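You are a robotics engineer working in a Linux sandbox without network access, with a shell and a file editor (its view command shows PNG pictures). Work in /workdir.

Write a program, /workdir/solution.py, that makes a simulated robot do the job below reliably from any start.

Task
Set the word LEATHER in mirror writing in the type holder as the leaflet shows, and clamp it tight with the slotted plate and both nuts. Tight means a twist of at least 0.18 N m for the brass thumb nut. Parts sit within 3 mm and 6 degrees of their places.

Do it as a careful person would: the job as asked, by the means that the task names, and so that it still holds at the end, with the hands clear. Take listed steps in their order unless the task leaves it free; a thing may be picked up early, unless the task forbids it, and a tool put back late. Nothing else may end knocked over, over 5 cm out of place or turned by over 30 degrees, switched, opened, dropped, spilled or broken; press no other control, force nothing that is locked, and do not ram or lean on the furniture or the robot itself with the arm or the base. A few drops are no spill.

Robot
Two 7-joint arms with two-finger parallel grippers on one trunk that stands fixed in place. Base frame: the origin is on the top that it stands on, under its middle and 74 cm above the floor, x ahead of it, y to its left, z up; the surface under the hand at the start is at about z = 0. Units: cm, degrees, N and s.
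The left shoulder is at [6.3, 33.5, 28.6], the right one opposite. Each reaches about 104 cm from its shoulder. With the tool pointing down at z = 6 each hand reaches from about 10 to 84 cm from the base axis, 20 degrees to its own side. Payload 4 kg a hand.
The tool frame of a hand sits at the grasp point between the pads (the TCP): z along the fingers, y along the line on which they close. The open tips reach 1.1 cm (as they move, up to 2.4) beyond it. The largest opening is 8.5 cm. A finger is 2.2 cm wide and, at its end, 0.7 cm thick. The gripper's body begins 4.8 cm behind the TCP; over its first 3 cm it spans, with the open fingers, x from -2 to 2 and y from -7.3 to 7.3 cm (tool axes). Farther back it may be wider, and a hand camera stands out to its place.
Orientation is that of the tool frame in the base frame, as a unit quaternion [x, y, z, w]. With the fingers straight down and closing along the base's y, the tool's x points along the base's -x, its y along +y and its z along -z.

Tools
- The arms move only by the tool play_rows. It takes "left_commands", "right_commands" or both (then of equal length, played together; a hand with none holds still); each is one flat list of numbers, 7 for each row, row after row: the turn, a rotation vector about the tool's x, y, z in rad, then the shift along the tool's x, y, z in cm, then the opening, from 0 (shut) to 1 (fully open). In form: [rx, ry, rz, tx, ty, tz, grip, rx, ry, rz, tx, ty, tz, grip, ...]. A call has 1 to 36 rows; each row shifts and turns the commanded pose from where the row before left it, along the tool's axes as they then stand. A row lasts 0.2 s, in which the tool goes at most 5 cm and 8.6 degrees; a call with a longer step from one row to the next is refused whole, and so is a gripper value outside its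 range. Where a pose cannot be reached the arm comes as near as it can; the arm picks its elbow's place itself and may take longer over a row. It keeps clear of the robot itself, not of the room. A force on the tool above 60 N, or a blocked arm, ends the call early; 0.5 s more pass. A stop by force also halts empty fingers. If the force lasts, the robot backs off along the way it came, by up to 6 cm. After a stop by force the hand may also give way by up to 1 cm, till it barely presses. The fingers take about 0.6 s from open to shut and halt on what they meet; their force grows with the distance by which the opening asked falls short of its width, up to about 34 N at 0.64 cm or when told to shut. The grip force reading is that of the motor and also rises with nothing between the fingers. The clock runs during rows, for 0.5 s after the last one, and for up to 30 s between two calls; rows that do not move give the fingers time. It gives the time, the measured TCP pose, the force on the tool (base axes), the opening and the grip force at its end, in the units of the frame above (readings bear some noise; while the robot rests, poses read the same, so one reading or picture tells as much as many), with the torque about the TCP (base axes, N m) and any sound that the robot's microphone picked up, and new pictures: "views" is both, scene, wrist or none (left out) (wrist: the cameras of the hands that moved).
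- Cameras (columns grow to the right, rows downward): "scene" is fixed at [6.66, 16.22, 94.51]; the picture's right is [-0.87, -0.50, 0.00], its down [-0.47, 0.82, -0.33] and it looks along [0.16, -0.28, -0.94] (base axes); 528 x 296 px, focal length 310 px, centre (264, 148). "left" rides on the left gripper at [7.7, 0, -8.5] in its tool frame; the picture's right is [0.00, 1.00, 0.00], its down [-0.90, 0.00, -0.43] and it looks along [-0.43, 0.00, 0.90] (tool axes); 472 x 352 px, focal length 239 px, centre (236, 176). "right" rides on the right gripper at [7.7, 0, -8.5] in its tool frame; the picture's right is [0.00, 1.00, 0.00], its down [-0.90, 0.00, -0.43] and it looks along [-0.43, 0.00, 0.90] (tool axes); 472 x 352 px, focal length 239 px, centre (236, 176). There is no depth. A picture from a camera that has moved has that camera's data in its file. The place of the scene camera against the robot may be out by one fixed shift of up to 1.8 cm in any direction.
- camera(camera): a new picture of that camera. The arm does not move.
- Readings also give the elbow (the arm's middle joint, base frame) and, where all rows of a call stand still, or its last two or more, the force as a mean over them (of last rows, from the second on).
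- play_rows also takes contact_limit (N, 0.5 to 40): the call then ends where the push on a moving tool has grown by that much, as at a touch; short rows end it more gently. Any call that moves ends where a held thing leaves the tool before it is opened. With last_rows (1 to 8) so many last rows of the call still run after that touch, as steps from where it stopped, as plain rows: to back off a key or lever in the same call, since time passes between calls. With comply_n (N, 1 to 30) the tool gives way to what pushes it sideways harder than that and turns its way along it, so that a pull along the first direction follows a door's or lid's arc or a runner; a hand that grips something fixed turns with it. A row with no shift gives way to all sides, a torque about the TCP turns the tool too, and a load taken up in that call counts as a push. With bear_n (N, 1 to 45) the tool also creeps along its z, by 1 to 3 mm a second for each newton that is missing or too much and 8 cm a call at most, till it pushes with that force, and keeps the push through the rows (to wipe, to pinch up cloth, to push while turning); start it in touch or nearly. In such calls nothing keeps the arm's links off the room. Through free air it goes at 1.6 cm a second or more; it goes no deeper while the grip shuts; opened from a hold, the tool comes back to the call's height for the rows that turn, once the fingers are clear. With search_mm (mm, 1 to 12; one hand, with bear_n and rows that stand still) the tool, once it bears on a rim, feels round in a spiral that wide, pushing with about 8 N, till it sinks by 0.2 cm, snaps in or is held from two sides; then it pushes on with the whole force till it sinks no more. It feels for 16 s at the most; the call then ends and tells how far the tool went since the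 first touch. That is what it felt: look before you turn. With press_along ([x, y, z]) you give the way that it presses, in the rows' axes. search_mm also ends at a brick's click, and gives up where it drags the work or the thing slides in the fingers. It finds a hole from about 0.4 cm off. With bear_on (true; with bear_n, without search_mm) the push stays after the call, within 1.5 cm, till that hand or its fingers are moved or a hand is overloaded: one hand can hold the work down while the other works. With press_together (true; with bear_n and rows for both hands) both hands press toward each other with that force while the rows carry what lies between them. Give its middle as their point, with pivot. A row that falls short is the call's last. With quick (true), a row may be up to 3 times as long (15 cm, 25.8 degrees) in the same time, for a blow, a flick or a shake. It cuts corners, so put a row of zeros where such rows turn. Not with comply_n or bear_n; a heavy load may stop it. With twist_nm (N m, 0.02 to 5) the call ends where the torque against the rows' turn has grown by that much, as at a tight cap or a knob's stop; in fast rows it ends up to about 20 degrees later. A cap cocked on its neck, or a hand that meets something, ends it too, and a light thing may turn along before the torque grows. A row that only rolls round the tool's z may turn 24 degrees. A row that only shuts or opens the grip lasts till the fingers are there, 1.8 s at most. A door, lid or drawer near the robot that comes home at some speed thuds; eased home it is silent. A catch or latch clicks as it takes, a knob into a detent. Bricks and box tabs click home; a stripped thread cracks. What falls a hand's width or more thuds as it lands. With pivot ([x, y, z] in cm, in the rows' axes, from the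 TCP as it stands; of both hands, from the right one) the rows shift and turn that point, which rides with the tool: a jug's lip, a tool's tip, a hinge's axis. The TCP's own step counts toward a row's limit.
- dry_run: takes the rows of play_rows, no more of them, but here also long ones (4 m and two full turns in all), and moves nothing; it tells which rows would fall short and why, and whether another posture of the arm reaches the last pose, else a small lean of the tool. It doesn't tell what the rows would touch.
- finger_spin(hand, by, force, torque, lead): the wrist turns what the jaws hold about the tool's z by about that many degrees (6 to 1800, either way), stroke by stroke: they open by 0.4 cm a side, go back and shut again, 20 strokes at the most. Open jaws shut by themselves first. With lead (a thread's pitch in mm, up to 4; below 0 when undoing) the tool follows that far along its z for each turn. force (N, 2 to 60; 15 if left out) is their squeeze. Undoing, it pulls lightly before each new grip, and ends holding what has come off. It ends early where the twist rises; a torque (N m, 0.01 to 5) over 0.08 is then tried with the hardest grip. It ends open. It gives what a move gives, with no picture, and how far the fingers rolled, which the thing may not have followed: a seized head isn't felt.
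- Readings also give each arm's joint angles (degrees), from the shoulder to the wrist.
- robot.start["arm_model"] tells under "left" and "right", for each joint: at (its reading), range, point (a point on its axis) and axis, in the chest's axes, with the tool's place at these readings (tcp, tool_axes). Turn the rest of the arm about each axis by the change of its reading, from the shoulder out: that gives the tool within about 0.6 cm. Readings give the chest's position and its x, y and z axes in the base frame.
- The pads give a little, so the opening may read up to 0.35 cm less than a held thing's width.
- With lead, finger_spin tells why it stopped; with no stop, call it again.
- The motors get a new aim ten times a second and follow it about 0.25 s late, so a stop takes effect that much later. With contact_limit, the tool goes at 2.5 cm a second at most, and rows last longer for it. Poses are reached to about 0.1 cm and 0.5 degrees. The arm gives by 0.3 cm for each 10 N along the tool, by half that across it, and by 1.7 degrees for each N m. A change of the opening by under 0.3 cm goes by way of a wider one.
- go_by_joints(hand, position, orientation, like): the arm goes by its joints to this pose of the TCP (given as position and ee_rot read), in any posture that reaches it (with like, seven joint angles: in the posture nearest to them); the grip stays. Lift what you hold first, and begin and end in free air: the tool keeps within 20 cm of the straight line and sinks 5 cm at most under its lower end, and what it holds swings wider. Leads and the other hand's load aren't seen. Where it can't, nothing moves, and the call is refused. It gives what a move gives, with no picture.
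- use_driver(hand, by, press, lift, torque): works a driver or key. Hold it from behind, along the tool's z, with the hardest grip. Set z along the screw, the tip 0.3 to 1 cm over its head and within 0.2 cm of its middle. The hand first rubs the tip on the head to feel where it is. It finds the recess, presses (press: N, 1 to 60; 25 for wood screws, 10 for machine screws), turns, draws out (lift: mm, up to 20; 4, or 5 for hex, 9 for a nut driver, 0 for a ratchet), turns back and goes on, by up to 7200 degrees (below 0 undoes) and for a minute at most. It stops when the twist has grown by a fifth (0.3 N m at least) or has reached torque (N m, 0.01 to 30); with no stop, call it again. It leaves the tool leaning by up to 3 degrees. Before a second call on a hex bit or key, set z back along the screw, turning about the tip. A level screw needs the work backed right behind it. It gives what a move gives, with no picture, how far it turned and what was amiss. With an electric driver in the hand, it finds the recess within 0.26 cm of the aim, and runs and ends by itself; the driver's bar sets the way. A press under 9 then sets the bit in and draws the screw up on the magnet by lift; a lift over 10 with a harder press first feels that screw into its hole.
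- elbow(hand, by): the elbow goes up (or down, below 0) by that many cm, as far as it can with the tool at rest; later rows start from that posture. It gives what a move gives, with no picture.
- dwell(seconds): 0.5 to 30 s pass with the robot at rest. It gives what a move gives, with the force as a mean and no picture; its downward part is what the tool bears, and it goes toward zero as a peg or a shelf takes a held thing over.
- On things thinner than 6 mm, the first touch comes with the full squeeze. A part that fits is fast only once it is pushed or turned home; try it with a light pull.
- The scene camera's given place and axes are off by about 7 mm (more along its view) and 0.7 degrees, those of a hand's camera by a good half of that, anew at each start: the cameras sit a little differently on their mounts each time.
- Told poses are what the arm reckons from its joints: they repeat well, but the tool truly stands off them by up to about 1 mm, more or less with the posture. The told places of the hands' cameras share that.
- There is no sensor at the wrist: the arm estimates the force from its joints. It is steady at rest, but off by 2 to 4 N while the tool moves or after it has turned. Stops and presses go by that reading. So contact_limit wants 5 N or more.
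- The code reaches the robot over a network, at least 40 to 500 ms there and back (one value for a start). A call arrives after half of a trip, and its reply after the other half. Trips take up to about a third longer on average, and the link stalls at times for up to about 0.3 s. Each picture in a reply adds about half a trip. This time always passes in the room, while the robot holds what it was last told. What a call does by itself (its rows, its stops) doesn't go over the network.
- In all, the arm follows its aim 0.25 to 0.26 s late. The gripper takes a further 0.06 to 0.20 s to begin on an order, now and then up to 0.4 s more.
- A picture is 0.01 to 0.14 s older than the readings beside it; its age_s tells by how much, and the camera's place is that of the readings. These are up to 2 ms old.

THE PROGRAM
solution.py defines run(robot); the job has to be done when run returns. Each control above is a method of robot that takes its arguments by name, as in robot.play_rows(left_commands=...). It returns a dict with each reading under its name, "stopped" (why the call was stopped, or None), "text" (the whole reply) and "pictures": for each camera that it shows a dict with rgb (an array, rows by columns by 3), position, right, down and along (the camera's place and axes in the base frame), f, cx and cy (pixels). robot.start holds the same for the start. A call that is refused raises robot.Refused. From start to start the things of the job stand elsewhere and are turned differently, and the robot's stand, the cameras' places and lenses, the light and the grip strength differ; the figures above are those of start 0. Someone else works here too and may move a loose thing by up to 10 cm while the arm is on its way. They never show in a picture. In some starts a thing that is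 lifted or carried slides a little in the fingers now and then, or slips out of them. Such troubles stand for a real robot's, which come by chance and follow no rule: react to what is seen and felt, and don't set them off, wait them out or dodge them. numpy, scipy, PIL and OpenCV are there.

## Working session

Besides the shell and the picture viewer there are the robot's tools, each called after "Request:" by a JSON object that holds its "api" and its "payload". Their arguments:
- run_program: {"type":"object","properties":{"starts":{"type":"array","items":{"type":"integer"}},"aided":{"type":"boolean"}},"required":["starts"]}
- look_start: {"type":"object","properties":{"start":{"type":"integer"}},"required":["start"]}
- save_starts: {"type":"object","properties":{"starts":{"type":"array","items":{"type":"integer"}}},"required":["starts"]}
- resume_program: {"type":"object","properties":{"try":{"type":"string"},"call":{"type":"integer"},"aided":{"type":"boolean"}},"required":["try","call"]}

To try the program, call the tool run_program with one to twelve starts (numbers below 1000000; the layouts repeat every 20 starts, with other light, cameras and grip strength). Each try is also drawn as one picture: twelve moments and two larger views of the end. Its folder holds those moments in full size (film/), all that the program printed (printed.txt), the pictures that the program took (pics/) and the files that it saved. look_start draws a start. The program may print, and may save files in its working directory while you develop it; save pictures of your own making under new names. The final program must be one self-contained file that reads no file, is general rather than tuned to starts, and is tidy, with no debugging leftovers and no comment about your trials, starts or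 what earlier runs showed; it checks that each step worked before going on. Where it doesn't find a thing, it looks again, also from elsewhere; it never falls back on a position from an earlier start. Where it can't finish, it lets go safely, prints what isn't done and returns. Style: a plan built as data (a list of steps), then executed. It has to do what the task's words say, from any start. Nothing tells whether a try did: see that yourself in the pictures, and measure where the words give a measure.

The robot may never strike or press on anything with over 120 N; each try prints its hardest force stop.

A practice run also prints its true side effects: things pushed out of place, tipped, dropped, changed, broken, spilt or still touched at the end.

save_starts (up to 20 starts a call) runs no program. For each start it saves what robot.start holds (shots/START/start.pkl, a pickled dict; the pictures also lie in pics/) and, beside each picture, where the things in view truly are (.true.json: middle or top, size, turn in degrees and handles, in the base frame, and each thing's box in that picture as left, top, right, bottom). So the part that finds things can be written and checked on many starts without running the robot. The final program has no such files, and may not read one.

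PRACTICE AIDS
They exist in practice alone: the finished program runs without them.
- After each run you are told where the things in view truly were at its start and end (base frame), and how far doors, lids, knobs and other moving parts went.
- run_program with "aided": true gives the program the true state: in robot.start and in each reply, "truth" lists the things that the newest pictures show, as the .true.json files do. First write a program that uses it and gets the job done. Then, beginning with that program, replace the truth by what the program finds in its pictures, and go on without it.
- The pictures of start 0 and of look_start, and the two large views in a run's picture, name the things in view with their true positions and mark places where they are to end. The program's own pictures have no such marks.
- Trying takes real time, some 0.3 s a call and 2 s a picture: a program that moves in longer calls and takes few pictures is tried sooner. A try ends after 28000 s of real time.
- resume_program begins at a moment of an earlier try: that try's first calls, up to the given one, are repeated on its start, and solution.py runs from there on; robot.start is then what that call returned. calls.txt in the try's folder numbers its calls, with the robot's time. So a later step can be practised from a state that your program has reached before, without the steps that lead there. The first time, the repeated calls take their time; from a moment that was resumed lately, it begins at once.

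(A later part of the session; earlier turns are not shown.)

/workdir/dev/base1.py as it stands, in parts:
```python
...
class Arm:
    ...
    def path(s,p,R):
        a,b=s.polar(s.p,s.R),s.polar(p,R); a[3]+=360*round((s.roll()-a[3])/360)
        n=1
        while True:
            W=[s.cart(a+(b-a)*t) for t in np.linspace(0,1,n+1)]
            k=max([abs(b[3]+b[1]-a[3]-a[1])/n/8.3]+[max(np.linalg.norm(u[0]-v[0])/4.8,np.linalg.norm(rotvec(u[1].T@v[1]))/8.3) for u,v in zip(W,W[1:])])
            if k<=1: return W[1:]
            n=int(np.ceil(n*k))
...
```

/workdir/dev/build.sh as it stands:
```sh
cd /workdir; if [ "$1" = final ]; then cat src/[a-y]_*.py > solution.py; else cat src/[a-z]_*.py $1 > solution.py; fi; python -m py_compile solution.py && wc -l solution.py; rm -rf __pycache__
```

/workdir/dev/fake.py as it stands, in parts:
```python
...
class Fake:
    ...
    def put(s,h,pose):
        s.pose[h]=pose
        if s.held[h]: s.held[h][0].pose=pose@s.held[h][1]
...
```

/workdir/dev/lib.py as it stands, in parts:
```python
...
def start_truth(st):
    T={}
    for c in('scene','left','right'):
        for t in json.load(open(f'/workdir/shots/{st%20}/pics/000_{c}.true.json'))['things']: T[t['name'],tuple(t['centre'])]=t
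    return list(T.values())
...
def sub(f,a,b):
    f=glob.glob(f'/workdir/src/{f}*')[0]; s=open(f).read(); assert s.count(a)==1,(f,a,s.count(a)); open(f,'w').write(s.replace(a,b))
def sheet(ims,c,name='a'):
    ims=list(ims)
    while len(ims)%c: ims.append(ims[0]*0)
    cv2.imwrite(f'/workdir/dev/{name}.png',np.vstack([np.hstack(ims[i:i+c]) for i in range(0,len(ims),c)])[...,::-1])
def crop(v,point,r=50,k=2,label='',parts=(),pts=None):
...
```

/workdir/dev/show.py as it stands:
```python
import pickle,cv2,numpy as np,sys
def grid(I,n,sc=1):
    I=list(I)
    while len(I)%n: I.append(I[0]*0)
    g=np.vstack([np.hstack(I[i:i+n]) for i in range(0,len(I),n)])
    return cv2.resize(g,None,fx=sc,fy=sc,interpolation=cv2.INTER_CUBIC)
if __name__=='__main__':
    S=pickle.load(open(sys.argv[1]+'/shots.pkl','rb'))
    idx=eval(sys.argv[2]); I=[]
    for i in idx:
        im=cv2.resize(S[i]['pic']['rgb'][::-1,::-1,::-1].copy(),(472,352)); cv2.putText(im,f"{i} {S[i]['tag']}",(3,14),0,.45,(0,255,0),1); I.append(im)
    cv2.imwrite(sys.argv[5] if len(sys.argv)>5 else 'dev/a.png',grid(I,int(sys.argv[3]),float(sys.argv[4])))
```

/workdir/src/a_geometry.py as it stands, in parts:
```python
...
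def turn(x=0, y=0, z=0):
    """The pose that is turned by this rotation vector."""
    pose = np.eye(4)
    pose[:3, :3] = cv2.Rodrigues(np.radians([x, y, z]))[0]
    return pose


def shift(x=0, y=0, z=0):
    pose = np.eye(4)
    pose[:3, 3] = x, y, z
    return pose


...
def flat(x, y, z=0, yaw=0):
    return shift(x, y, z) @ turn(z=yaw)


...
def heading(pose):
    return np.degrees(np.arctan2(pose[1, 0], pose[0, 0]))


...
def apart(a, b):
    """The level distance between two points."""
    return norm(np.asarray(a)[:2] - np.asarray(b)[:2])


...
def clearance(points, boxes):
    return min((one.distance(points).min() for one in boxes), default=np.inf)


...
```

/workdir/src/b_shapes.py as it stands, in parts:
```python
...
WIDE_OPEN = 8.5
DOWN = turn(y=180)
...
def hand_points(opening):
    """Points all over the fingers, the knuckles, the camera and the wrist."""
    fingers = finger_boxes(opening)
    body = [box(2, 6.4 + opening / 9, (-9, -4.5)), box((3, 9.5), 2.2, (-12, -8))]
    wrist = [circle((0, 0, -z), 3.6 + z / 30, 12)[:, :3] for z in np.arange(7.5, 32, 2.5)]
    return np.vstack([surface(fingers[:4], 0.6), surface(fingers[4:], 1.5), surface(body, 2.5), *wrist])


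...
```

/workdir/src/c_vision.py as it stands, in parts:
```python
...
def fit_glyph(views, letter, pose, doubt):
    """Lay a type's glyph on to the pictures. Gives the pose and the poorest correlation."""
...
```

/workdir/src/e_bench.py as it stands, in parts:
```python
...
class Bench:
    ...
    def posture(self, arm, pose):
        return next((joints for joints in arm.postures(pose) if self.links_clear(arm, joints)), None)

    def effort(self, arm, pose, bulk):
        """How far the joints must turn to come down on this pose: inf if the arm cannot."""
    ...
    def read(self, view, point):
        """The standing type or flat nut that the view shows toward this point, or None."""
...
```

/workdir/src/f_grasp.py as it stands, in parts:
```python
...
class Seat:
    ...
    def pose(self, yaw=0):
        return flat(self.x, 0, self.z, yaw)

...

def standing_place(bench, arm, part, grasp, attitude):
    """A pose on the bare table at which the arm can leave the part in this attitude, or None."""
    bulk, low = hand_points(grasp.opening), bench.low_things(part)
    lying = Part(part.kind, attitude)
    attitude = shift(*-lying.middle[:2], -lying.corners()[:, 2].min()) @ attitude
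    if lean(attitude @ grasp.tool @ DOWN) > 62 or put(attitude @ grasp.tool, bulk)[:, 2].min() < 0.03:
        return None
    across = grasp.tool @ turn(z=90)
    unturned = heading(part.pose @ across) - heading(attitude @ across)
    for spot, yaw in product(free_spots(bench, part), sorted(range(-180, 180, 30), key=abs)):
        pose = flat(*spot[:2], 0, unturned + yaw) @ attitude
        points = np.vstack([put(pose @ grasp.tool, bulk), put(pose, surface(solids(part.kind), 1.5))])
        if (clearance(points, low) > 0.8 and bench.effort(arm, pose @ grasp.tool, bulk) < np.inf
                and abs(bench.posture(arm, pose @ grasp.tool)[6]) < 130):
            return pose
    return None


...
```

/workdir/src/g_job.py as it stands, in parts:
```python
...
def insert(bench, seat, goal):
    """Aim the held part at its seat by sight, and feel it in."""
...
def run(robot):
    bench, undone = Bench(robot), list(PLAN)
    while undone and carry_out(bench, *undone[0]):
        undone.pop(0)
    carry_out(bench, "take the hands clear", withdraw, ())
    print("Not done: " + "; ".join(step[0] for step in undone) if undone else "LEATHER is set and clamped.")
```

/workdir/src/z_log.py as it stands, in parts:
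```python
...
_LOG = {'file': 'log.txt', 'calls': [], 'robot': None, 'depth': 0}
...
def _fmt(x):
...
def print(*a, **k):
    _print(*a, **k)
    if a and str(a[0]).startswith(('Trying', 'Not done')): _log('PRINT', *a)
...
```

```bash
cd /workdir/dev; python - <<'E'
from lib import *
sub('f_','''def standing_place(bench, arm, part, grasp, attitude):''','''def can_be_righted(bench, arm, pose):
    """Whether the arm can come at a part in this pose from its top, if it lies on a side."""
    bearing = np.degrees(np.arctan2(pose[1, 2], pose[0, 2]))
    tool = flat(*pose[:2, 3], 1, bearing) @ shift(2) @ turn(y=55) @ shift(z=2) @ DOWN
    return abs(pose[2, 2]) > 0.5 or bench.effort(arm, tool, hand_points(WIDE_OPEN)) < np.inf


def standing_place(bench, arm, part, grasp, attitude):''')
sub('f_','''                and abs(bench.posture(arm, pose @ grasp.tool)[6]) < 130):''','''                and abs(bench.posture(arm, pose @ grasp.tool)[6]) < 130
                and can_be_righted(bench, arm, pose)):''')
E
python fake.py "[18]" "[('drop',1),('drop',4),('drop',7),('move',2)]" > /tmp/a.out 2>&1 &
python fake.py "[12]" "[('drop',1),('drop',3),('drop',5),('drop',8),('drop',12),('drop',15),('move',2)]" > /tmp/b.out 2>&1; wait; cat /tmp/a.out /tmp/b.out;  grep -E "STEP|EVENT|plan_move|examine|PRINT" /tmp/fake12.txt | cut -c1-220 | tail -60
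```

```text
Traceback (most recent call last):
  File "/workdir/src/d_arm.py", line 125, in glide
    return self.play([self.aim @ nudge(way * share) for share in shares], **options)
           ~~~~~~~~~^^^^^^^^^^^^^^^^^^^^^^^^^^^^^^^^^^^^^^^^^^^^^^^^^^^^^^^^^^^^^^^^
  File "/workdir/src/d_arm.py", line 112, in play
    stopped = self.call("play_rows", **{f"{self.hand}_commands": rows}, **options)
  File "/workdir/src/d_arm.py", line 96, in call
    self.reply = getattr(self.robot, name)(**arguments)
                 ~~~~~~~~~~~~~~~~~~~~~~~~~^^^^^^^^^^^^^
  File "/workdir/src/z_log.py", line 57, in call
    if len(_LOG['calls']) > _LOG.get('limit', 1000): raise SystemError('call limit')
                                                     ^^^^^^^^^^^^^^^^^^^^^^^^^^^^^^^
SystemError: call limit
== 18
Trying to set the L type: the L slipped out of the fingers
Trying to set the E type: the E slipped out of the fingers
Trying to set the E type: the E slipped out of the fingers
Trying to set the E type: the E is still not in its place
Trying to set the E type: the E is still not in its place
Trying to set the E type: the E is still not in its place
Trying to set the E type: the E is still not in its place
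sim 1413 real 106 calls 1001 pics 181 grabs 49 hits 0
== 12
Trying to set the L type: the L slipped out of the fingers
Trying to set the L type: the L slipped out of the fingers
Trying to set the L type: the L slipped out of the fingers
Trying to set the L type: the L slipped out of the fingers
Trying to set the L type: the L is no longer where it was
Trying to set the E type: the E slipped out of the fingers
Trying to set the A type: the A slipped out of the fingers
Trying to set the H type: the fingers did not close on the H
Trying to set the H type: the fingers did not close on the H
Trying to set the H type: the H is no longer where it was
LEATHER is set and clamped.
sim 1802 real 71 calls 891 pics 227 grabs 30 hits 2
420  EVENT A<18.64 -8.58 0.85 y6.7 t90.0>
421 PRINT Trying to set the A type: the A slipped out of the fingers
438 examine  ?<19.95 -8.58 0.00 y0.0> -> A<18.64 -8.55 0.91 y178.5 t90.2> (1.2s)
438 plan_move  A<18.64 -8.55 0.91 y178.5 t90.2> Seat(A 1.76) -> [left Grasp(<-1.90 0.00 3.27 y180.0 t55.0v> w1.8 o3.4 c1.65) <22.00 -5.50 0.00 y36.0> False] (0.8s)
459 examine  A<22.00 -5.50 0.00 y36.0> -> A<22.08 -5.43 0.00 y35.8> (0.6s)
459 plan_move  A<22.08 -5.43 0.00 y35.8> Seat(A 1.76) -> [left Grasp(<-0.40 0.00 3.57 y180.0v> w1.8 o3.4 c0.81) <1.76 0.00 1.60 y0.0> True] (0.1s)
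480 examine  A<30.00 2.73 1.60 y-90.0> -> A<30.01 2.72 1.56 y-89.8> (0.2s)
480 STEP set the T type t 870
484 examine  T<48.24 15.28 -0.43 y-111.9> -> T<47.99 14.99 0.00 y-112.1> (0.4s)
484 plan_move  T<47.99 14.99 0.00 y-112.1> Seat(T 0.20) -> [left Grasp(<-0.00 0.00 4.08 y90.0v> w1.4 o3.0 c0.73) <40.00 -13.50 0.00 y-112.1> False] (0.1s)
504 examine  T<40.00 -13.50 0.00 y-112.1> -> T<39.94 -13.48 0.00 y-112.0> (0.4s)
504 plan_move  T<39.94 -13.48 0.00 y-112.0> Seat(T 0.20) -> [left Grasp(<-0.55 0.00 3.57 y0.0v> w1.8 o3.4 c0.93) <0.20 0.00 1.60 y0.0> True] (0.0s)
530 examine  T<30.00 4.31 1.60 y-90.0> -> T<30.00 4.24 1.54 y-90.0> (0.2s)
530 STEP set the H type t 942
534 examine  H<32.48 16.79 -0.38 y122.6> -> H<32.36 16.66 0.00 y121.6> (0.4s)
534 plan_move  H<32.36 16.66 0.00 y121.6> Seat(H -1.31) -> [left Grasp(<-0.00 -0.90 3.57 y90.0v> w1.6 o3.2 c1.07) <36.00 -13.50 0.00 y121.6> False] (0.3s)
540 PRINT Trying to set the H type: the fingers did not close on the H
548 examine  H<32.44 16.67 -0.01 y122.3> -> H<32.28 16.81 0.00 y122.4> (0.6s)
548 plan_move  H<32.28 16.81 0.00 y122.4> Seat(H -1.31) -> [left Grasp(<0.00 -0.90 3.57 y-90.0v> w1.6 o3.2 c1.07) <36.00 -13.50 0.00 y122.4> False] (0.2s)
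554 PRINT Trying to set the H type: the fingers did not close on the H
562 examine  H<32.16 16.73 -0.01 y119.5> -> H<32.15 16.94 0.00 y-60.4> (0.5s)
562 plan_move  H<32.15 16.94 0.00 y-60.4> Seat(H -1.31) -> [left Grasp(<-0.90 0.00 3.57 y180.0v> w1.8 o3.4 c1.11) <36.00 -13.50 0.00 y-120.4> False] (0.2s)
583 examine  H<36.00 -13.50 0.00 y-120.4> -> H<36.01 -13.48 0.00 y-120.0> (0.4s)
583 plan_move  H<36.01 -13.48 0.00 y-120.0> Seat(H -1.31) -> [left Grasp(<0.45 0.00 3.57 y0.0v> w1.8 o3.4 c0.85) <-1.31 0.00 1.60 y180.0> True] (0.0s)
587 PRINT Trying to set the H type: the H is no longer where it was
593 examine  H<36.01 -13.48 0.00 y-120.0> -> H<36.02 -13.46 0.00 y60.1> (0.4s)
593 plan_move  H<36.02 -13.46 0.00 y60.1> Seat(H -1.31) -> [left Grasp(<0.45 0.00 3.57 y0.0v> w1.8 o3.4 c0.85) <-1.31 0.00 1.60 y180.0> True] (0.0s)
618 examine  H<30.00 5.79 1.60 y90.0> -> H<30.00 5.77 1.75 y90.0> (0.3s)
618 STEP set the E type t 1085
622 examine  ?<19.32 0.89 0.00 y0.0> -> None (0.5s)
632 examine  L<18.34 -0.19 -0.02 y-54.7> -> E<19.43 0.82 1.36 y-51.1 t97.8> (1.6s)
632 plan_move  E<19.43 0.82 1.36 y-51.1 t97.8> Seat(E -2.77) -> [left Grasp(<0.00 1.78 1.65 y0.0 t90.0> w1.3 o2.9 c0.61) <18.97 3.77 1.27 y38.9 t98.0> False] (0.9s)
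661 examine  E<18.97 3.77 1.27 y38.9 t98.0> -> E<18.96 3.78 1.30 y39.0 t98.2> (1.6s)
661 plan_move  E<18.96 3.78 1.30 y39.0 t98.2> Seat(E -2.77) -> [left Grasp(<0.00 1.96 3.07 y-90.0 t55.0v> w1.3 o2.9 c1.35) <35.99 -15.50 0.00 y39.0> False] (1.0s)
682 examine  E<35.99 -15.50 0.00 y39.0> -> E<36.01 -15.51 0.00 y39.4> (0.4s)
682 plan_move  E<36.01 -15.51 0.00 y39.4> Seat(E -2.77) -> [left Grasp(<-0.60 0.00 3.57 y0.0v> w1.8 o3.4 c0.98) <-2.77 0.00 1.60 y0.0> True] (0.0s)
707 examine  E<30.00 7.29 1.60 y-90.0> -> E<30.00 7.27 1.62 y-89.7> (0.2s)
707 STEP set the R type t 1232
713 examine  R<13.75 0.44 -0.35 y-152.5> -> R<13.79 0.58 0.00 y-152.6> (0.4s)
713 plan_move  R<13.79 0.58 0.00 y-152.6> Seat(R -4.29) -> [left Grasp(<-0.50 0.00 3.57 y180.0v> w1.8 o3.4 c0.89) <-4.29 0.00 1.60 y0.0> True] (0.4s)
735 examine  R<30.00 8.77 1.60 y-90.0> -> R<30.00 8.78 1.59 y-89.5> (0.2s)
735 STEP proofread the word t 1274
739 STEP lay on the slotted plate t 1279
743 examine  plate<35.83 24.84 1.27 y168.9> -> plate<35.81 24.78 1.37 y169.0> (0.2s)
743 plan_move  plate<35.81 24.78 1.37 y169.0> Seat(plate 0.00) -> [left Grasp(<0.00 0.00 2.34 y0.0v> w4.0 o5.6 c1.07) <0.00 0.00 2.23 y0.0> True] (0.0s)
766 examine  plate<30.00 4.51 2.23 y-90.0> -> plate<30.00 4.49 2.29 y-90.0> (0.2s)
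766 STEP start the right nut t 1330
772 examine  nut<14.20 -3.69 0.03 y-0.0> -> nut<14.20 -3.69 0.00 y-0.0> (0.3s)
772 plan_move  nut<14.20 -3.69 0.00 y-0.0> Seat(nut 8.60) -> [left Grasp(<0.00 0.00 2.74 y0.0v> w2.5 o4.1 c1.65) <8.60 0.00 3.37 y30.0> True] (0.3s)
796 examine  nut<30.00 -4.09 3.37 y-60.0> -> nut<30.00 -4.10 3.19 y-60.0> (0.2s)
796 STEP start the left nut t 1422
800 examine  nut<28.81 -20.89 0.04 y-0.0> -> nut<28.80 -20.89 0.00 y-0.0> (0.2s)
800 plan_move  nut<28.80 -20.89 0.00 y-0.0> Seat(nut -8.60) -> [left Grasp(<0.00 0.00 2.74 y0.0v> w2.5 o4.1 c1.65) <-8.60 0.00 3.37 y45.0> True] (0.1s)
824 examine  nut<29.99 13.11 3.37 y-45.0> -> nut<30.00 13.10 3.21 y-45.0> (0.2s)
824 STEP tighten the left nut t 1510
845 STEP tighten the right nut t 1639
866 STEP try the left nut again t 1769
873 STEP see that both nuts are down t 1776
882 STEP proofread the clamped word t 1788
890 STEP take the hands clear t 1798
```

```bash
cd /workdir/dev; grep -E "STEP|EVENT|plan_move|examine|PRINT" /tmp/fake18.txt | cut -c1-220 | sed -n 15,36p; echo; sed -n '/^53[0-9]/,/^590/p' /tmp/fake12.txt | cut -c1-200 | head -50; python -c "
from lib import *
for t in start_truth(12): print(t['name'],t['centre'],t['yaw'],t['tilt'])"
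```

```text
 93 examine  E<29.59 -12.70 -0.12 y84.1> -> E<29.60 -12.70 0.00 y84.0> (0.6s)
 93 plan_move  E<29.60 -12.70 0.00 y84.0> Seat(E 3.27) -> [left Grasp(<-0.60 0.00 3.57 y0.0v> w1.8 o3.4 c0.98) <3.27 0.00 1.60 y0.0> True] (0.1s)
102  EVENT E<26.63 -8.02 2.70 y160.1v>
103 PRINT Trying to set the E type: the E slipped out of the fingers
122 examine  ?<26.52 -7.78 0.00 y0.0> -> E<26.64 -8.02 2.72 y-19.5v> (1.8s)
122 plan_move  E<26.64 -8.02 2.72 y-19.5v> Seat(E 3.27) -> [left Grasp(<0.00 1.42 -0.46 y-90.0 t35.0> w1.3 o2.9 c1.40) <16.39 -11.80 1.27 y100.5 t98.0> False] (2.1s)
152 examine  E<16.39 -11.80 1.27 y100.5 t98.0> -> E<16.45 -11.77 1.26 y100.5 t97.9> (2.1s)
152 plan_move  E<16.45 -11.77 1.26 y100.5 t97.9> Seat(E 3.27) -> [right Grasp(<0.00 2.46 2.87 y-90.0 t55.0v> w1.3 o2.9 c1.73) <34.00 30.50 0.00 y160.5> False] (2.0s)
187 examine  E<34.00 30.50 0.00 y160.5> -> E<34.01 30.48 0.00 y-20.6> (0.5s)
187 plan_move  E<34.01 30.48 0.00 y-20.6> Seat(E 3.27) -> [right Grasp(<-0.60 0.00 3.57 y0.0v> w1.8 o3.4 c0.98) <3.27 0.00 1.60 y0.0> True] (0.0s)
196  EVENT E<38.68 34.56 1.27 y-39.2 t98.0>
197 PRINT Trying to set the E type: the E slipped out of the fingers
210 examine  E<17.97 35.06 -0.23 y-101.2> -> E<18.02 35.34 0.00 y-100.9> (1.6s)
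210 plan_move  E<18.02 35.34 0.00 y-100.9> Seat(E 3.27) -> [right Grasp(<0.00 0.85 3.81 y90.0 t20.0v> w1.3 o2.9 c1.06) <12.01 0.47 0.00 y-100.9> False] (0.1s)
231 examine  E<12.01 0.47 0.00 y-100.9> -> E<11.98 0.48 0.00 y-100.7> (0.6s)
231 plan_move  E<11.98 0.48 0.00 y-100.7> Seat(E 3.27) -> [right Grasp(<-0.00 0.00 3.58 y90.0v> w1.3 o2.9 c0.63) <12.01 0.47 0.00 y-100.7> False] (0.8s)
250 examine  E<12.01 0.47 0.00 y-100.7> -> E<12.02 0.47 0.00 y-101.1> (0.6s)
250 plan_move  E<12.02 0.47 0.00 y-101.1> Seat(E 3.27) -> [right Grasp(<-0.00 0.35 3.58 y90.0v> w1.3 o2.0 c1.55) <12.02 -1.53 0.00 y-101.1> False] (1.0s)
269 examine  E<12.02 -1.53 0.00 y-101.1> -> E<11.98 -1.52 0.00 y-101.7> (0.5s)
269 plan_move  E<11.98 -1.52 0.00 y-101.7> Seat(E 3.27) -> [right Grasp(<-0.00 0.00 3.58 y90.0v> w1.3 o2.9 c0.63) <12.02 -1.53 0.00 y-101.7> False] (1.0s)
288 examine  E<12.02 -1.53 0.00 y-101.7> -> E<12.01 -1.53 0.00 y-102.0> (0.5s)
288 plan_move  E<12.01 -1.53 0.00 y-102.0> Seat(E 3.27) -> [right Grasp(<-0.00 0.00 3.58 y90.0v> w1.3 o2.9 c0.63) <12.02 -1.53 0.00 y-102.0> False] (1.0s)

530  settled  [V527 V529] T<30.00 4.31 1.60 y-90.0> -> T<30.00 4.24 1.54 y-90.0> (0.1s)
530 examine  T<30.00 4.31 1.60 y-90.0> -> T<30.00 4.24 1.54 y-90.0> (0.2s)
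530  holder [V527 V529] <30.00 4.51 0.00 y-90.1>
530  settled  [V527 V529] T<30.00 4.31 1.60 y-90.1> -> T<30.00 4.24 1.54 y-90.0> (0.1s)
530 in_seat  Seat(T 0.20) [V527 V529] -> T<0.27 -0.00 1.54 y0.1> (0.1s)
530 STEP set the H type t 942
534  settled  [V531 V533] H<32.15 16.89 -0.54 y120.5> -> H<32.36 16.66 0.00 y121.6> (0.1s)
534 examine  H<32.48 16.79 -0.38 y122.6> -> H<32.36 16.66 0.00 y121.6> (0.4s)
534 plan_move  H<32.36 16.66 0.00 y121.6> Seat(H -1.31) -> [left Grasp(<-0.00 -0.90 3.57 y90.0v> w1.6 o3.2 c1.07) <36.00 -13.50 0.00 y121.6> False] (0.3s)
534 > pick  H<32.36 16.66 0.00 y121.6> Grasp(<-0.00 -0.90 3.57 y90.0v> w1.6 o3.2 c1.07)
540  TROUBLE pick the fingers did not close on the H
540 PRINT Trying to set the H type: the fingers did not close on the H
548  settled  [V545 V547] H<32.44 16.67 -0.01 y122.3> -> H<32.28 16.81 0.00 y122.5> (0.1s)
548  settled  [V545 V547] H<32.36 17.10 -0.55 y122.1> -> H<32.28 16.81 0.00 y122.4> (0.1s)
548 examine  H<32.44 16.67 -0.01 y122.3> -> H<32.28 16.81 0.00 y122.4> (0.6s)
548 plan_move  H<32.28 16.81 0.00 y122.4> Seat(H -1.31) -> [left Grasp(<0.00 -0.90 3.57 y-90.0v> w1.6 o3.2 c1.07) <36.00 -13.50 0.00 y122.4> False] (0.2s)
548 > pick  H<32.28 16.81 0.00 y122.4> Grasp(<0.00 -0.90 3.57 y-90.0v> w1.6 o3.2 c1.07)
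554  TROUBLE pick the fingers did not close on the H
554 PRINT Trying to set the H type: the fingers did not close on the H
562  settled  [V559 V561] H<32.16 16.73 -0.01 y119.5> -> H<32.15 16.94 0.00 y119.6> (0.1s)
562  settled  [V559 V561] H<32.16 16.97 0.19 y-60.3> -> H<32.15 16.94 0.00 y-60.4> (0.1s)
562 examine  H<32.16 16.73 -0.01 y119.5> -> H<32.15 16.94 0.00 y-60.4> (0.5s)
562 plan_move  H<32.15 16.94 0.00 y-60.4> Seat(H -1.31) -> [left Grasp(<-0.90 0.00 3.57 y180.0v> w1.8 o3.4 c1.11) <36.00 -13.50 0.00 y-120.4> False] (0.2s)
562 > pick  H<32.15 16.94 0.00 y-60.4> Grasp(<-0.90 0.00 3.57 y180.0v> w1.8 o3.4 c1.11)
569 > set_down  <36.00 -13.50 0.00 y-120.4>
569  route  [31.7, 17.7, 5.6] [36.5, -12.7, 3.6] -> [[23.0, 4.5, 0.0], [23.0, -11.5, 0.0]] (0.1s)
574  play_rows {'contact_limit': 6} [36.5, -12.7, 3.6] [0.0, 0.0, 0.0] 1.81 [the force on the tool changed]
583  settled  [V580 V582] H<36.00 -13.50 0.00 y-120.4> -> H<36.01 -13.48 0.00 y-120.0> (0.1s)
583  settled  [V580 V582] H<36.02 -13.52 -0.03 y-118.8> -> H<36.01 -13.48 0.00 y-120.0> (0.1s)
583 examine  H<36.00 -13.50 0.00 y-120.4> -> H<36.01 -13.48 0.00 y-120.0> (0.4s)
583 plan_move  H<36.01 -13.48 0.00 y-120.0> Seat(H -1.31) -> [left Grasp(<0.45 0.00 3.57 y0.0v> w1.8 o3.4 c0.85) <-1.31 0.00 1.60 y180.0> True] (0.0s)
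583 > pick  H<36.01 -13.48 0.00 y-120.0> Grasp(<0.45 0.00 3.57 y0.0v> w1.8 o3.4 c0.85)
587  TROUBLE pick the H is no longer where it was
587 PRINT Trying to set the H type: the H is no longer where it was
593  settled  [V590 V592] H<36.01 -13.48 0.00 y-120.0> -> H<36.02 -13.46 0.00 y-119.9> (0.1s)
593  settled  [V590 V592] H<35.98 -13.24 -0.43 y58.5> -> H<36.02 -13.46 0.00 y60.1> (0.1s)
593 examine  H<36.01 -13.48 0.00 y-120.0> -> H<36.02 -13.46 0.00 y60.1> (0.4s)
593 plan_move  H<36.02 -13.46 0.00 y60.1> Seat(H -1.31) -> [left Grasp(<0.45 0.00 3.57 y0.0v> w1.8 o3.4 c0.85) <-1.31 0.00 1.60 y180.0> True] (0.0s)
593 > pick  H<36.02 -13.46 0.00 y60.1> Grasp(<0.45 0.00 3.57 y0.0v> w1.8 o3.4 c0.85)
600 load V599 H<-0.43 -0.00 3.56 y-0.0v> at <36.01 -13.47 0.02 y60.0> moved 0.02
601 > insert  Seat(H -1.31) <-1.31 0.00 1.60 y180.0>
601  route  [36.2, -13.1, 5.6] [30.0, 6.5, 5.2] -> [[23.0, -11.5, 0.0], [23.0, 4.5, 0.0], [27.0, 8.5, 0.0]] (0.2s)
608  load V607 H<-0.41 -0.00 3.55 y-0.0v> at <30.00 6.11 5.48 y90.0> moved 0.02
608  holder [V607] <30.00 4.48 -0.00 y-90.0>
610  play_rows {'contact_limit': 6} [30.0, 6.2, 5.3] [0.0, 0.0, 0.0] 1.80 [the force on the tool changed]
618  settled  [V615 V617] H<30.00 5.79 1.60 y90.0> -> H<30.00 5.77 1.75 y90.0> (0.1s)
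618 examine  H<30.00 5.79 1.60 y90.0> -> H<30.00 5.77 1.75 y90.0> (0.3s)
618  holder [V615 V617] <30.00 4.49 -0.00 y-90.0>
618  settled  [V615 V617] H<30.00 5.80 1.60 y-90.0> -> H<30.00 5.77 1.75 y-90.0> (0.1s)
618 in_seat  Seat(H -1.31) [V615 V617] -> H<-1.28 0.00 1.75 y0.0> (0.1s)
letter l type [22.6, 18.9, 1.4] -176.0 0
letter e type [40.1, 32.1, 1.4] 150.0 0
letter a type [34.0, -0.1, 1.4] -102.0 0
letter t type [48.0, 15.0, 1.4] -112.0 0
letter h type [32.5, 16.4, 1.6] 121.0 12
letter e type [34.4, 6.2, 1.4] -56.0 0
letter r type [17.7, 6.7, 1.4] 91.0 0
slotted plate [35.8, 24.8, 1.7] -11.0 0
brass thumb nut [28.8, -20.9, 0.6] 86.0 0
brass thumb nut [14.2, -3.7, 0.6] 147.0 0
letter v type [38.8, 0.1, 2.0] -90.0 0
type board [41.5, 4.5, 0.5] -90.0 0
letter m type [44.2, 6.7, 2.0] -90.0 0
leaflet [61.4, 7.4, 13.3] -88.0 0
plate rest [35.8, 24.8, 0.7] -101.0 0
white stiffener frame [34.0, 43.7, 1.5] 0.0 0
```

```bash
cd /workdir/dev; python - <<'E'
from lib import *
s=open('/workdir/src/f_grasp.py').read()
a=s.index('def can_be_righted'); b=s.index('def standing_place')
s=s[:a]+'''def can_go_on(bench, pose, low):
    """Whether an arm can come at a part in this pose in the way that its next move needs."""
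    bulk, bearing = hand_points(5.6), np.degrees(np.arctan2(pose[1, 2], pose[0, 2]))
    if abs(pose[2, 2]) < 0.5:
        tools = [flat(*pose[:2, 3], 1, bearing) @ shift(2) @ turn(y=55) @ shift(z=2) @ DOWN]
    else:
        tools = [flat(*pose[:2, 3], 3.5, heading(pose) + yaw) @ DOWN for yaw in (0, 180)]
    return (all(clearance(put(tool, bulk), low) > 0.3 for tool in tools)
            and any(all(bench.effort(arm, tool, bulk) < np.inf for tool in tools)
                    for arm in (bench.arm, bench.idle)))


'''+s[b:]
s=s.replace('can_be_righted(bench, arm, pose)','can_go_on(bench, pose, low)')
open('/workdir/src/f_grasp.py','w').write(s)
E
cat > /tmp/dbg.py <<'E'
import sys; sys.path.insert(0,'/workdir/dev')
import fake, lib
from lib import *
f0=lib.refit
def r(views,part,doubt,tries,lenience=0):
    p=f0(views,part,doubt,tries,lenience)
    if doubt[-1]==2 and (p is None or apart(p[:3,3],part.pose[:3,3])>.3):
        print('refit',lib._fmt(part),lib._fmt(p),[ (lib._fmt(q),round(m,2)) for q,m in [fit_glyph(views,part.kind,shift(*o)@part.pose,doubt) for o in tries]])
        sheet([crop(views[0],part.middle,90,3,parts=[part])],1)
    return p
lib.refit=r
f=fake.Fake(12); lib._LOG.update(file='/tmp/fake12.txt',calls=[]); open(lib._LOG['file'],'w'); lib.run(f)
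E
python /tmp/dbg.py > /tmp/b.out 2>&1 &
python fake.py "[18]" "[('drop',1),('drop',4),('drop',7),('move',2)]" > /tmp/a.out 2>&1; wait; cat /tmp/a.out /tmp/b.out
```

```text
== 18
Trying to set the L type: the L slipped out of the fingers
Trying to set the E type: the E slipped out of the fingers
Trying to set the E type: there is no way to take hold of the A
Trying to set the E type: there is no way to take hold of the A
Trying to set the E type: there is no way to take hold of the A
Trying to set the E type: there is no way to take hold of the A
Trying to set the E type: there is no way to take hold of the A
Not done: set the E type; set the A type; set the T type; set the H type; set the E type; set the R type; proofread the word; lay on the slotted plate; start the right nut; start the left nut; tighten the left nut; tighten the right nut; try the left nut again; see that both nuts are down; proofread the clamped word
sim 301 real 27 calls 168 pics 60 grabs 4 hits 0
Trying to set the H type: the fingers did not close on the H
Trying to set the H type: the fingers did not close on the H
refit H<19.99 0.52 0.00 y119.8> None [('<19.95 0.58 -0.01 y119.7>', np.float64(0.79)), ('<20.29 0.52 0.00 y119.8>', np.float64(0.0)), ('<20.03 0.69 0.00 y120.9>', np.float64(0.51)), ('<19.92 0.63 -0.01 y119.8>', np.float64(0.78)), ('<19.89 0.60 0.00 y119.1>', np.float64(0.75)), ('<19.84 0.26 0.00 y119.8>', np.float64(0.0)), ('<20.15 0.23 0.00 y120.0>', np.float64(0.41))]
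Trying to set the H type: the H is no longer where it was
LEATHER is set and clamped.
```

View /workdir/dev/a.png

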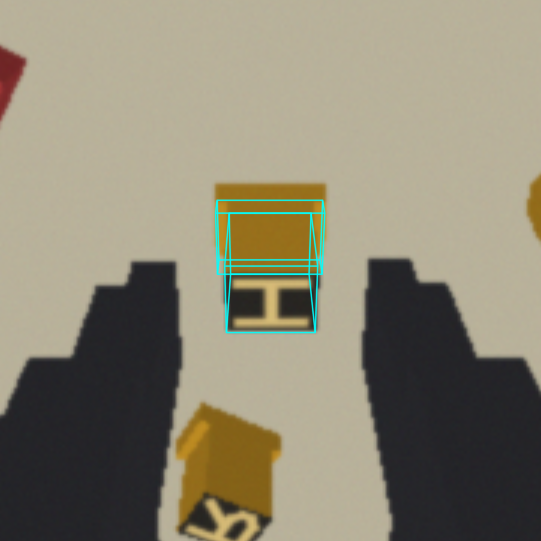

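```bash
cd /workdir/dev; grep -E "STEP|EVENT|plan_move|examine|PRINT|stock" /tmp/fake18.txt | cut -c1-520 | sed -n 15,30p
```

```text
 86 examine  L<20.00 -0.04 1.60 y-90.0> -> L<19.99 0.00 1.55 y-90.0> (0.4s)
 86 STEP set the E type t 182
 90 examine  E<29.59 -12.70 -0.12 y84.1> -> E<29.60 -12.70 0.00 y84.0> (0.7s)
 90 plan_move  E<29.60 -12.70 0.00 y84.0> Seat(E 3.27) -> [left Grasp(<-0.60 0.00 3.57 y0.0v> w1.8 o3.4 c0.98) <3.27 0.00 1.60 y0.0> True] (0.1s)
 99  EVENT E<23.54 -7.25 2.70 y82.2v>
100 PRINT Trying to set the E type: the E slipped out of the fingers
107 stock [plate<25.39 23.40 1.35 y163.0> ?<18.21 35.02 0.00 y0.0> V<28.80 0.08 0.55 y-89.9> M<34.33 6.74 0.42 y-90.0> nut<19.99 -23.97 0.04 y-0.0> ?<25.70 -6.23 0.00 y0.0> nut<11.97 -11.98 0.05 y-0.0> R<6.60 7.74 -0.18 y-37.9> A<33.80 -11.20 -0.09 y-173.2> nut<34.61 -25.38 0.04 y-0.0> nut<40.21 -25.83 0.05 y-0.0> nut<27.73 -26.69 0.03 y-0.0> H<26.05 -17.00 -0.15 y50.0> T<21.74 -14.54 -0.37 y165.7>]
119 examine  ?<25.70 -6.23 0.00 y0.0> -> A<26.12 -6.47 1.69 y-5.5 t99.6> (2.0s)
119  TROUBLE plan_move there is no way to take hold of the A
119 PRINT Trying to set the E type: there is no way to take hold of the A
131 examine  A<26.12 -6.47 1.69 y-5.5 t99.6> -> A<26.02 -6.43 1.69 y-8.2 t103.5> (2.1s)
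131  TROUBLE plan_move there is no way to take hold of the A
131 PRINT Trying to set the E type: there is no way to take hold of the A
143 examine  A<26.02 -6.43 1.69 y-8.2 t103.5> -> A<26.09 -6.50 1.68 y1.8 t103.1> (2.1s)
143  TROUBLE plan_move there is no way to take hold of the A
143 PRINT Trying to set the E type: there is no way to take hold of the A
```

```bash
cd /workdir/dev; python - <<'E'
import fake,lib
from lib import *
f=fake.Fake(18)
for p in f.parts: print(lib._fmt(p))
print(lib._fmt(f.H),lib._fmt(f.B))
E
grep -E "STEP|EVENT|plan_move|examine|PRINT|stock" /tmp/fake18.txt | cut -c1-620 | sed -n 1,15p; ls /workdir/runs /workdir/pics | head -80
```

```text
E<18.10 35.10 0.00 y-101.0>
A<33.80 -11.20 0.00 y-173.0>
T<22.00 -14.60 0.00 y166.0>
H<26.10 -17.00 0.00 y50.0>
E<29.60 -12.70 0.00 y84.0>
R<6.60 7.70 0.00 y-38.0>
plate<25.40 23.40 1.40 y-17.0>
V<28.80 0.10 0.60 y-90.0>
L<23.80 10.00 0.00 y94.0>
nut<34.60 -25.40 0.00 y-162.0>
M<34.20 6.70 0.60 y-90.0>
nut<27.70 -26.70 0.00 y-112.0>
L<10.00 -4.00 0.00 y30.0>
nut<12.00 -12.00 0.00 y30.0>
nut<20.00 -24.00 0.00 y30.0>
<20.00 4.50 0.00 y-90.0> Box<31.50 4.50 0.50 y-90.0>[11.2  5.   0.5]
  0 STEP raise both arms t 0.00
  2 STEP survey the table t 8
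 20 stock [?<33.82 -10.82 0.00 y0.0> ?<12.27 -11.36 0.00 y0.0> ?<29.59 -12.53 0.00 y0.0> ?<26.09 -16.75 0.00 y0.0> ?<20.15 -23.50 0.00 y0.0> ?<34.60 -24.89 0.00 y0.0> ?<27.79 -26.16 0.00 y0.0> plate<25.39 23.40 1.35 y163.0> ?<18.21 35.02 0.00 y0.0> V<28.80 0.08 0.55 y-89.9> M<34.33 6.74 0.42 y-90.0> R<6.44 7.80 -0.26 y-37.5> T<21.95 -14.78 -0.33 y166.0> L<9.98 -4.01 -0.11 y29.1> L<23.80 10.02 -0.08 y94.0>]
 20 STEP set the L type t 68
 24 examine  L<23.80 10.02 -0.08 y94.0> -> L<23.80 10.02 0.00 y93.8> (0.3s)
 24 plan_move  L<23.80 10.02 0.00 y93.8> Seat(L 4.53) -> [left Grasp(<-0.00 -0.35 3.58 y90.0v> w1.2 o2.8 c0.78) <34.00 -17.50 0.00 y93.8> False] (0.4s)
 32  EVENT L<25.86 -7.58 1.27 y-172.8 t98.0>
 33 PRINT Trying to set the L type: the L slipped out of the fingers
 40 stock [?<12.27 -11.36 0.00 y0.0> ?<34.60 -24.89 0.00 y0.0> ?<27.79 -26.16 0.00 y0.0> plate<25.39 23.40 1.35 y163.0> ?<18.21 35.02 0.00 y0.0> V<28.80 0.08 0.55 y-89.9> M<34.33 6.74 0.42 y-90.0> R<6.44 7.80 -0.26 y-37.5> T<21.95 -14.78 -0.33 y166.0> L<9.98 -4.01 -0.11 y29.1> nut<19.99 -23.97 0.04 y-0.0> H<26.10 -17.02 -0.09 y50.0> E<29.58 -12.69 -0.02 y83.5> A<33.90 -11.24 -0.23 y-172.9> ?<25.70 -6.23 0.00 y0.0>]
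 44 examine  L<9.98 -4.01 -0.11 y29.1> -> L<9.99 -3.99 0.00 y29.8> (0.4s)
 44 plan_move  L<9.99 -3.99 0.00 y29.8> Seat(L 4.53) -> [left Grasp(<-0.00 -0.85 3.81 y90.0 t20.0v> w1.2 o2.8 c1.06) <34.00 -19.50 0.00 y-60.2> False] (0.9s)
 62  EVENT nut<40.19 -25.85 0.00 y-56.4>
 64 examine  L<34.00 -19.50 0.00 y-60.2> -> L<34.00 -19.51 0.00 y-60.1> (0.7s)
 64 plan_move  L<34.00 -19.51 0.00 y-60.1> Seat(L 4.53) -> [left Grasp(<-0.65 0.00 3.57 y0.0v> w1.8 o3.4 c1.03) <4.53 0.00 1.60 y0.0> True] (0.1s)
 86 examine  L<20.00 -0.04 1.60 y-90.0> -> L<19.99 0.00 1.55 y-90.0> (0.4s)
/workdir/pics:

/workdir/runs:
002_start1
003_start16
004_start16
005_start16
006_start0
006_start4
006_start7
007_start20
007_start21
007_start22
007_start24
007_start26
007_start27
007_start31
007_start32
007_start35
007_start37
007_start38
007_start39
008_start0
008_start1
008_start10
008_start9
009_start0
009_start1
009_start10
009_start9
010_start10
011_start10
012_start100
012_start101
012_start102
012_start104
012_start110
012_start112
```

Request:
{"api": "look_start", "payload": {"start": 18}}

```text
time: 0.0
left_position: [54.1, 5.06, 32.37]
left_ee_rot: [0.0, 1.0, 0.0, 0.0]
left_force: [0.0, 0.0, 0.0]
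left_torque: [0.0, 0.0, 0.0]
left_grip_width: 8.52
left_grasp_force: 0.0
left_joint angles: [21.5, 36.6, -19.1, 53.7, 11.3, 91.3, 143.1]
left_elbow: [29.39, 24.39, 62.5]
right_position: [55.51, -35.75, 26.32]
right_ee_rot: [0.0, 1.0, 0.0, 0.0]
right_force: [0.0, 0.0, 0.0]
right_torque: [0.0, 0.0, 0.0]
right_grip_width: 8.52
right_grasp_force: 0.1
right_joint angles: [31.8, 37.6, 64.1, 80.1, -33.6, 82.7, -148.5]
right_elbow: [28.68, -20.0, 61.6]
chest position: [0.0, -0.0, 28.57]
chest axes: [[1.0, 0.0004, 0.0], [-0.0004, 1.0, 0.0], [0.0, 0.0, 1.0]]
pictures: runs/014_start18/pics/000_scene.png, runs/014_start18/pics/000_right.png, runs/014_start18/pics/000_left.png
```

View /workdir/runs/014_start18/pics/000_scene.png

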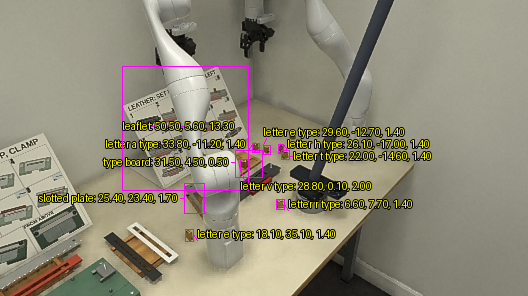

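```bash
cd /workdir/dev; sed -i "/if st%20==18: T+=/d" fake.py
python fake.py "[18]" "[('drop',1),('drop',4),('drop',7),('move',2)]" > /tmp/a.out 2>&1 &
python fake.py "[13]" "[('drop',2),('drop',5),('drop',8),('drop',12),('move',3)]" > /tmp/b.out 2>&1; wait; cat /tmp/a.out /tmp/b.out; sh build.sh
```

```text
== 18
Trying to set the L type: the L slipped out of the fingers
Trying to set the L type: the L slipped out of the fingers
Trying to set the L type: the L slipped out of the fingers
Trying to set the L type: the right arm has no clear way
Trying to set the L type: the right arm has no clear way
Trying to set the R type: the left arm has no clear way
LEATHER is set and clamped.
sim 1596 real 68 calls 727 pics 178 grabs 23 hits 2
== 13
Trying to set the E type: the E slipped out of the fingers
Trying to set the E type: the E is no longer where it was
Trying to set the A type: the A slipped out of the fingers
Trying to set the A type: there is no way to take hold of the A
Trying to set the A type: there is no way to take hold of the H
Trying to set the A type: no A is to be seen
Trying to set the A type: there is no way to take hold of the A
Trying to set the A type: there is no way to take hold of the A
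Trying to set the A type: there is no way to take hold of the A
Trying to set the A type: there is no way to take hold of the A
Not done: set the A type; set the T type; set the H type; set the E type; set the R type; proofread the word; lay on the slotted plate; start the right nut; start the left nut; tighten the left nut; tighten the right nut; try the left nut again; see that both nuts are down; proofread the clamped word
sim 585 real 38 calls 309 pics 111 grabs 5 hits 0
1812 solution.py
```

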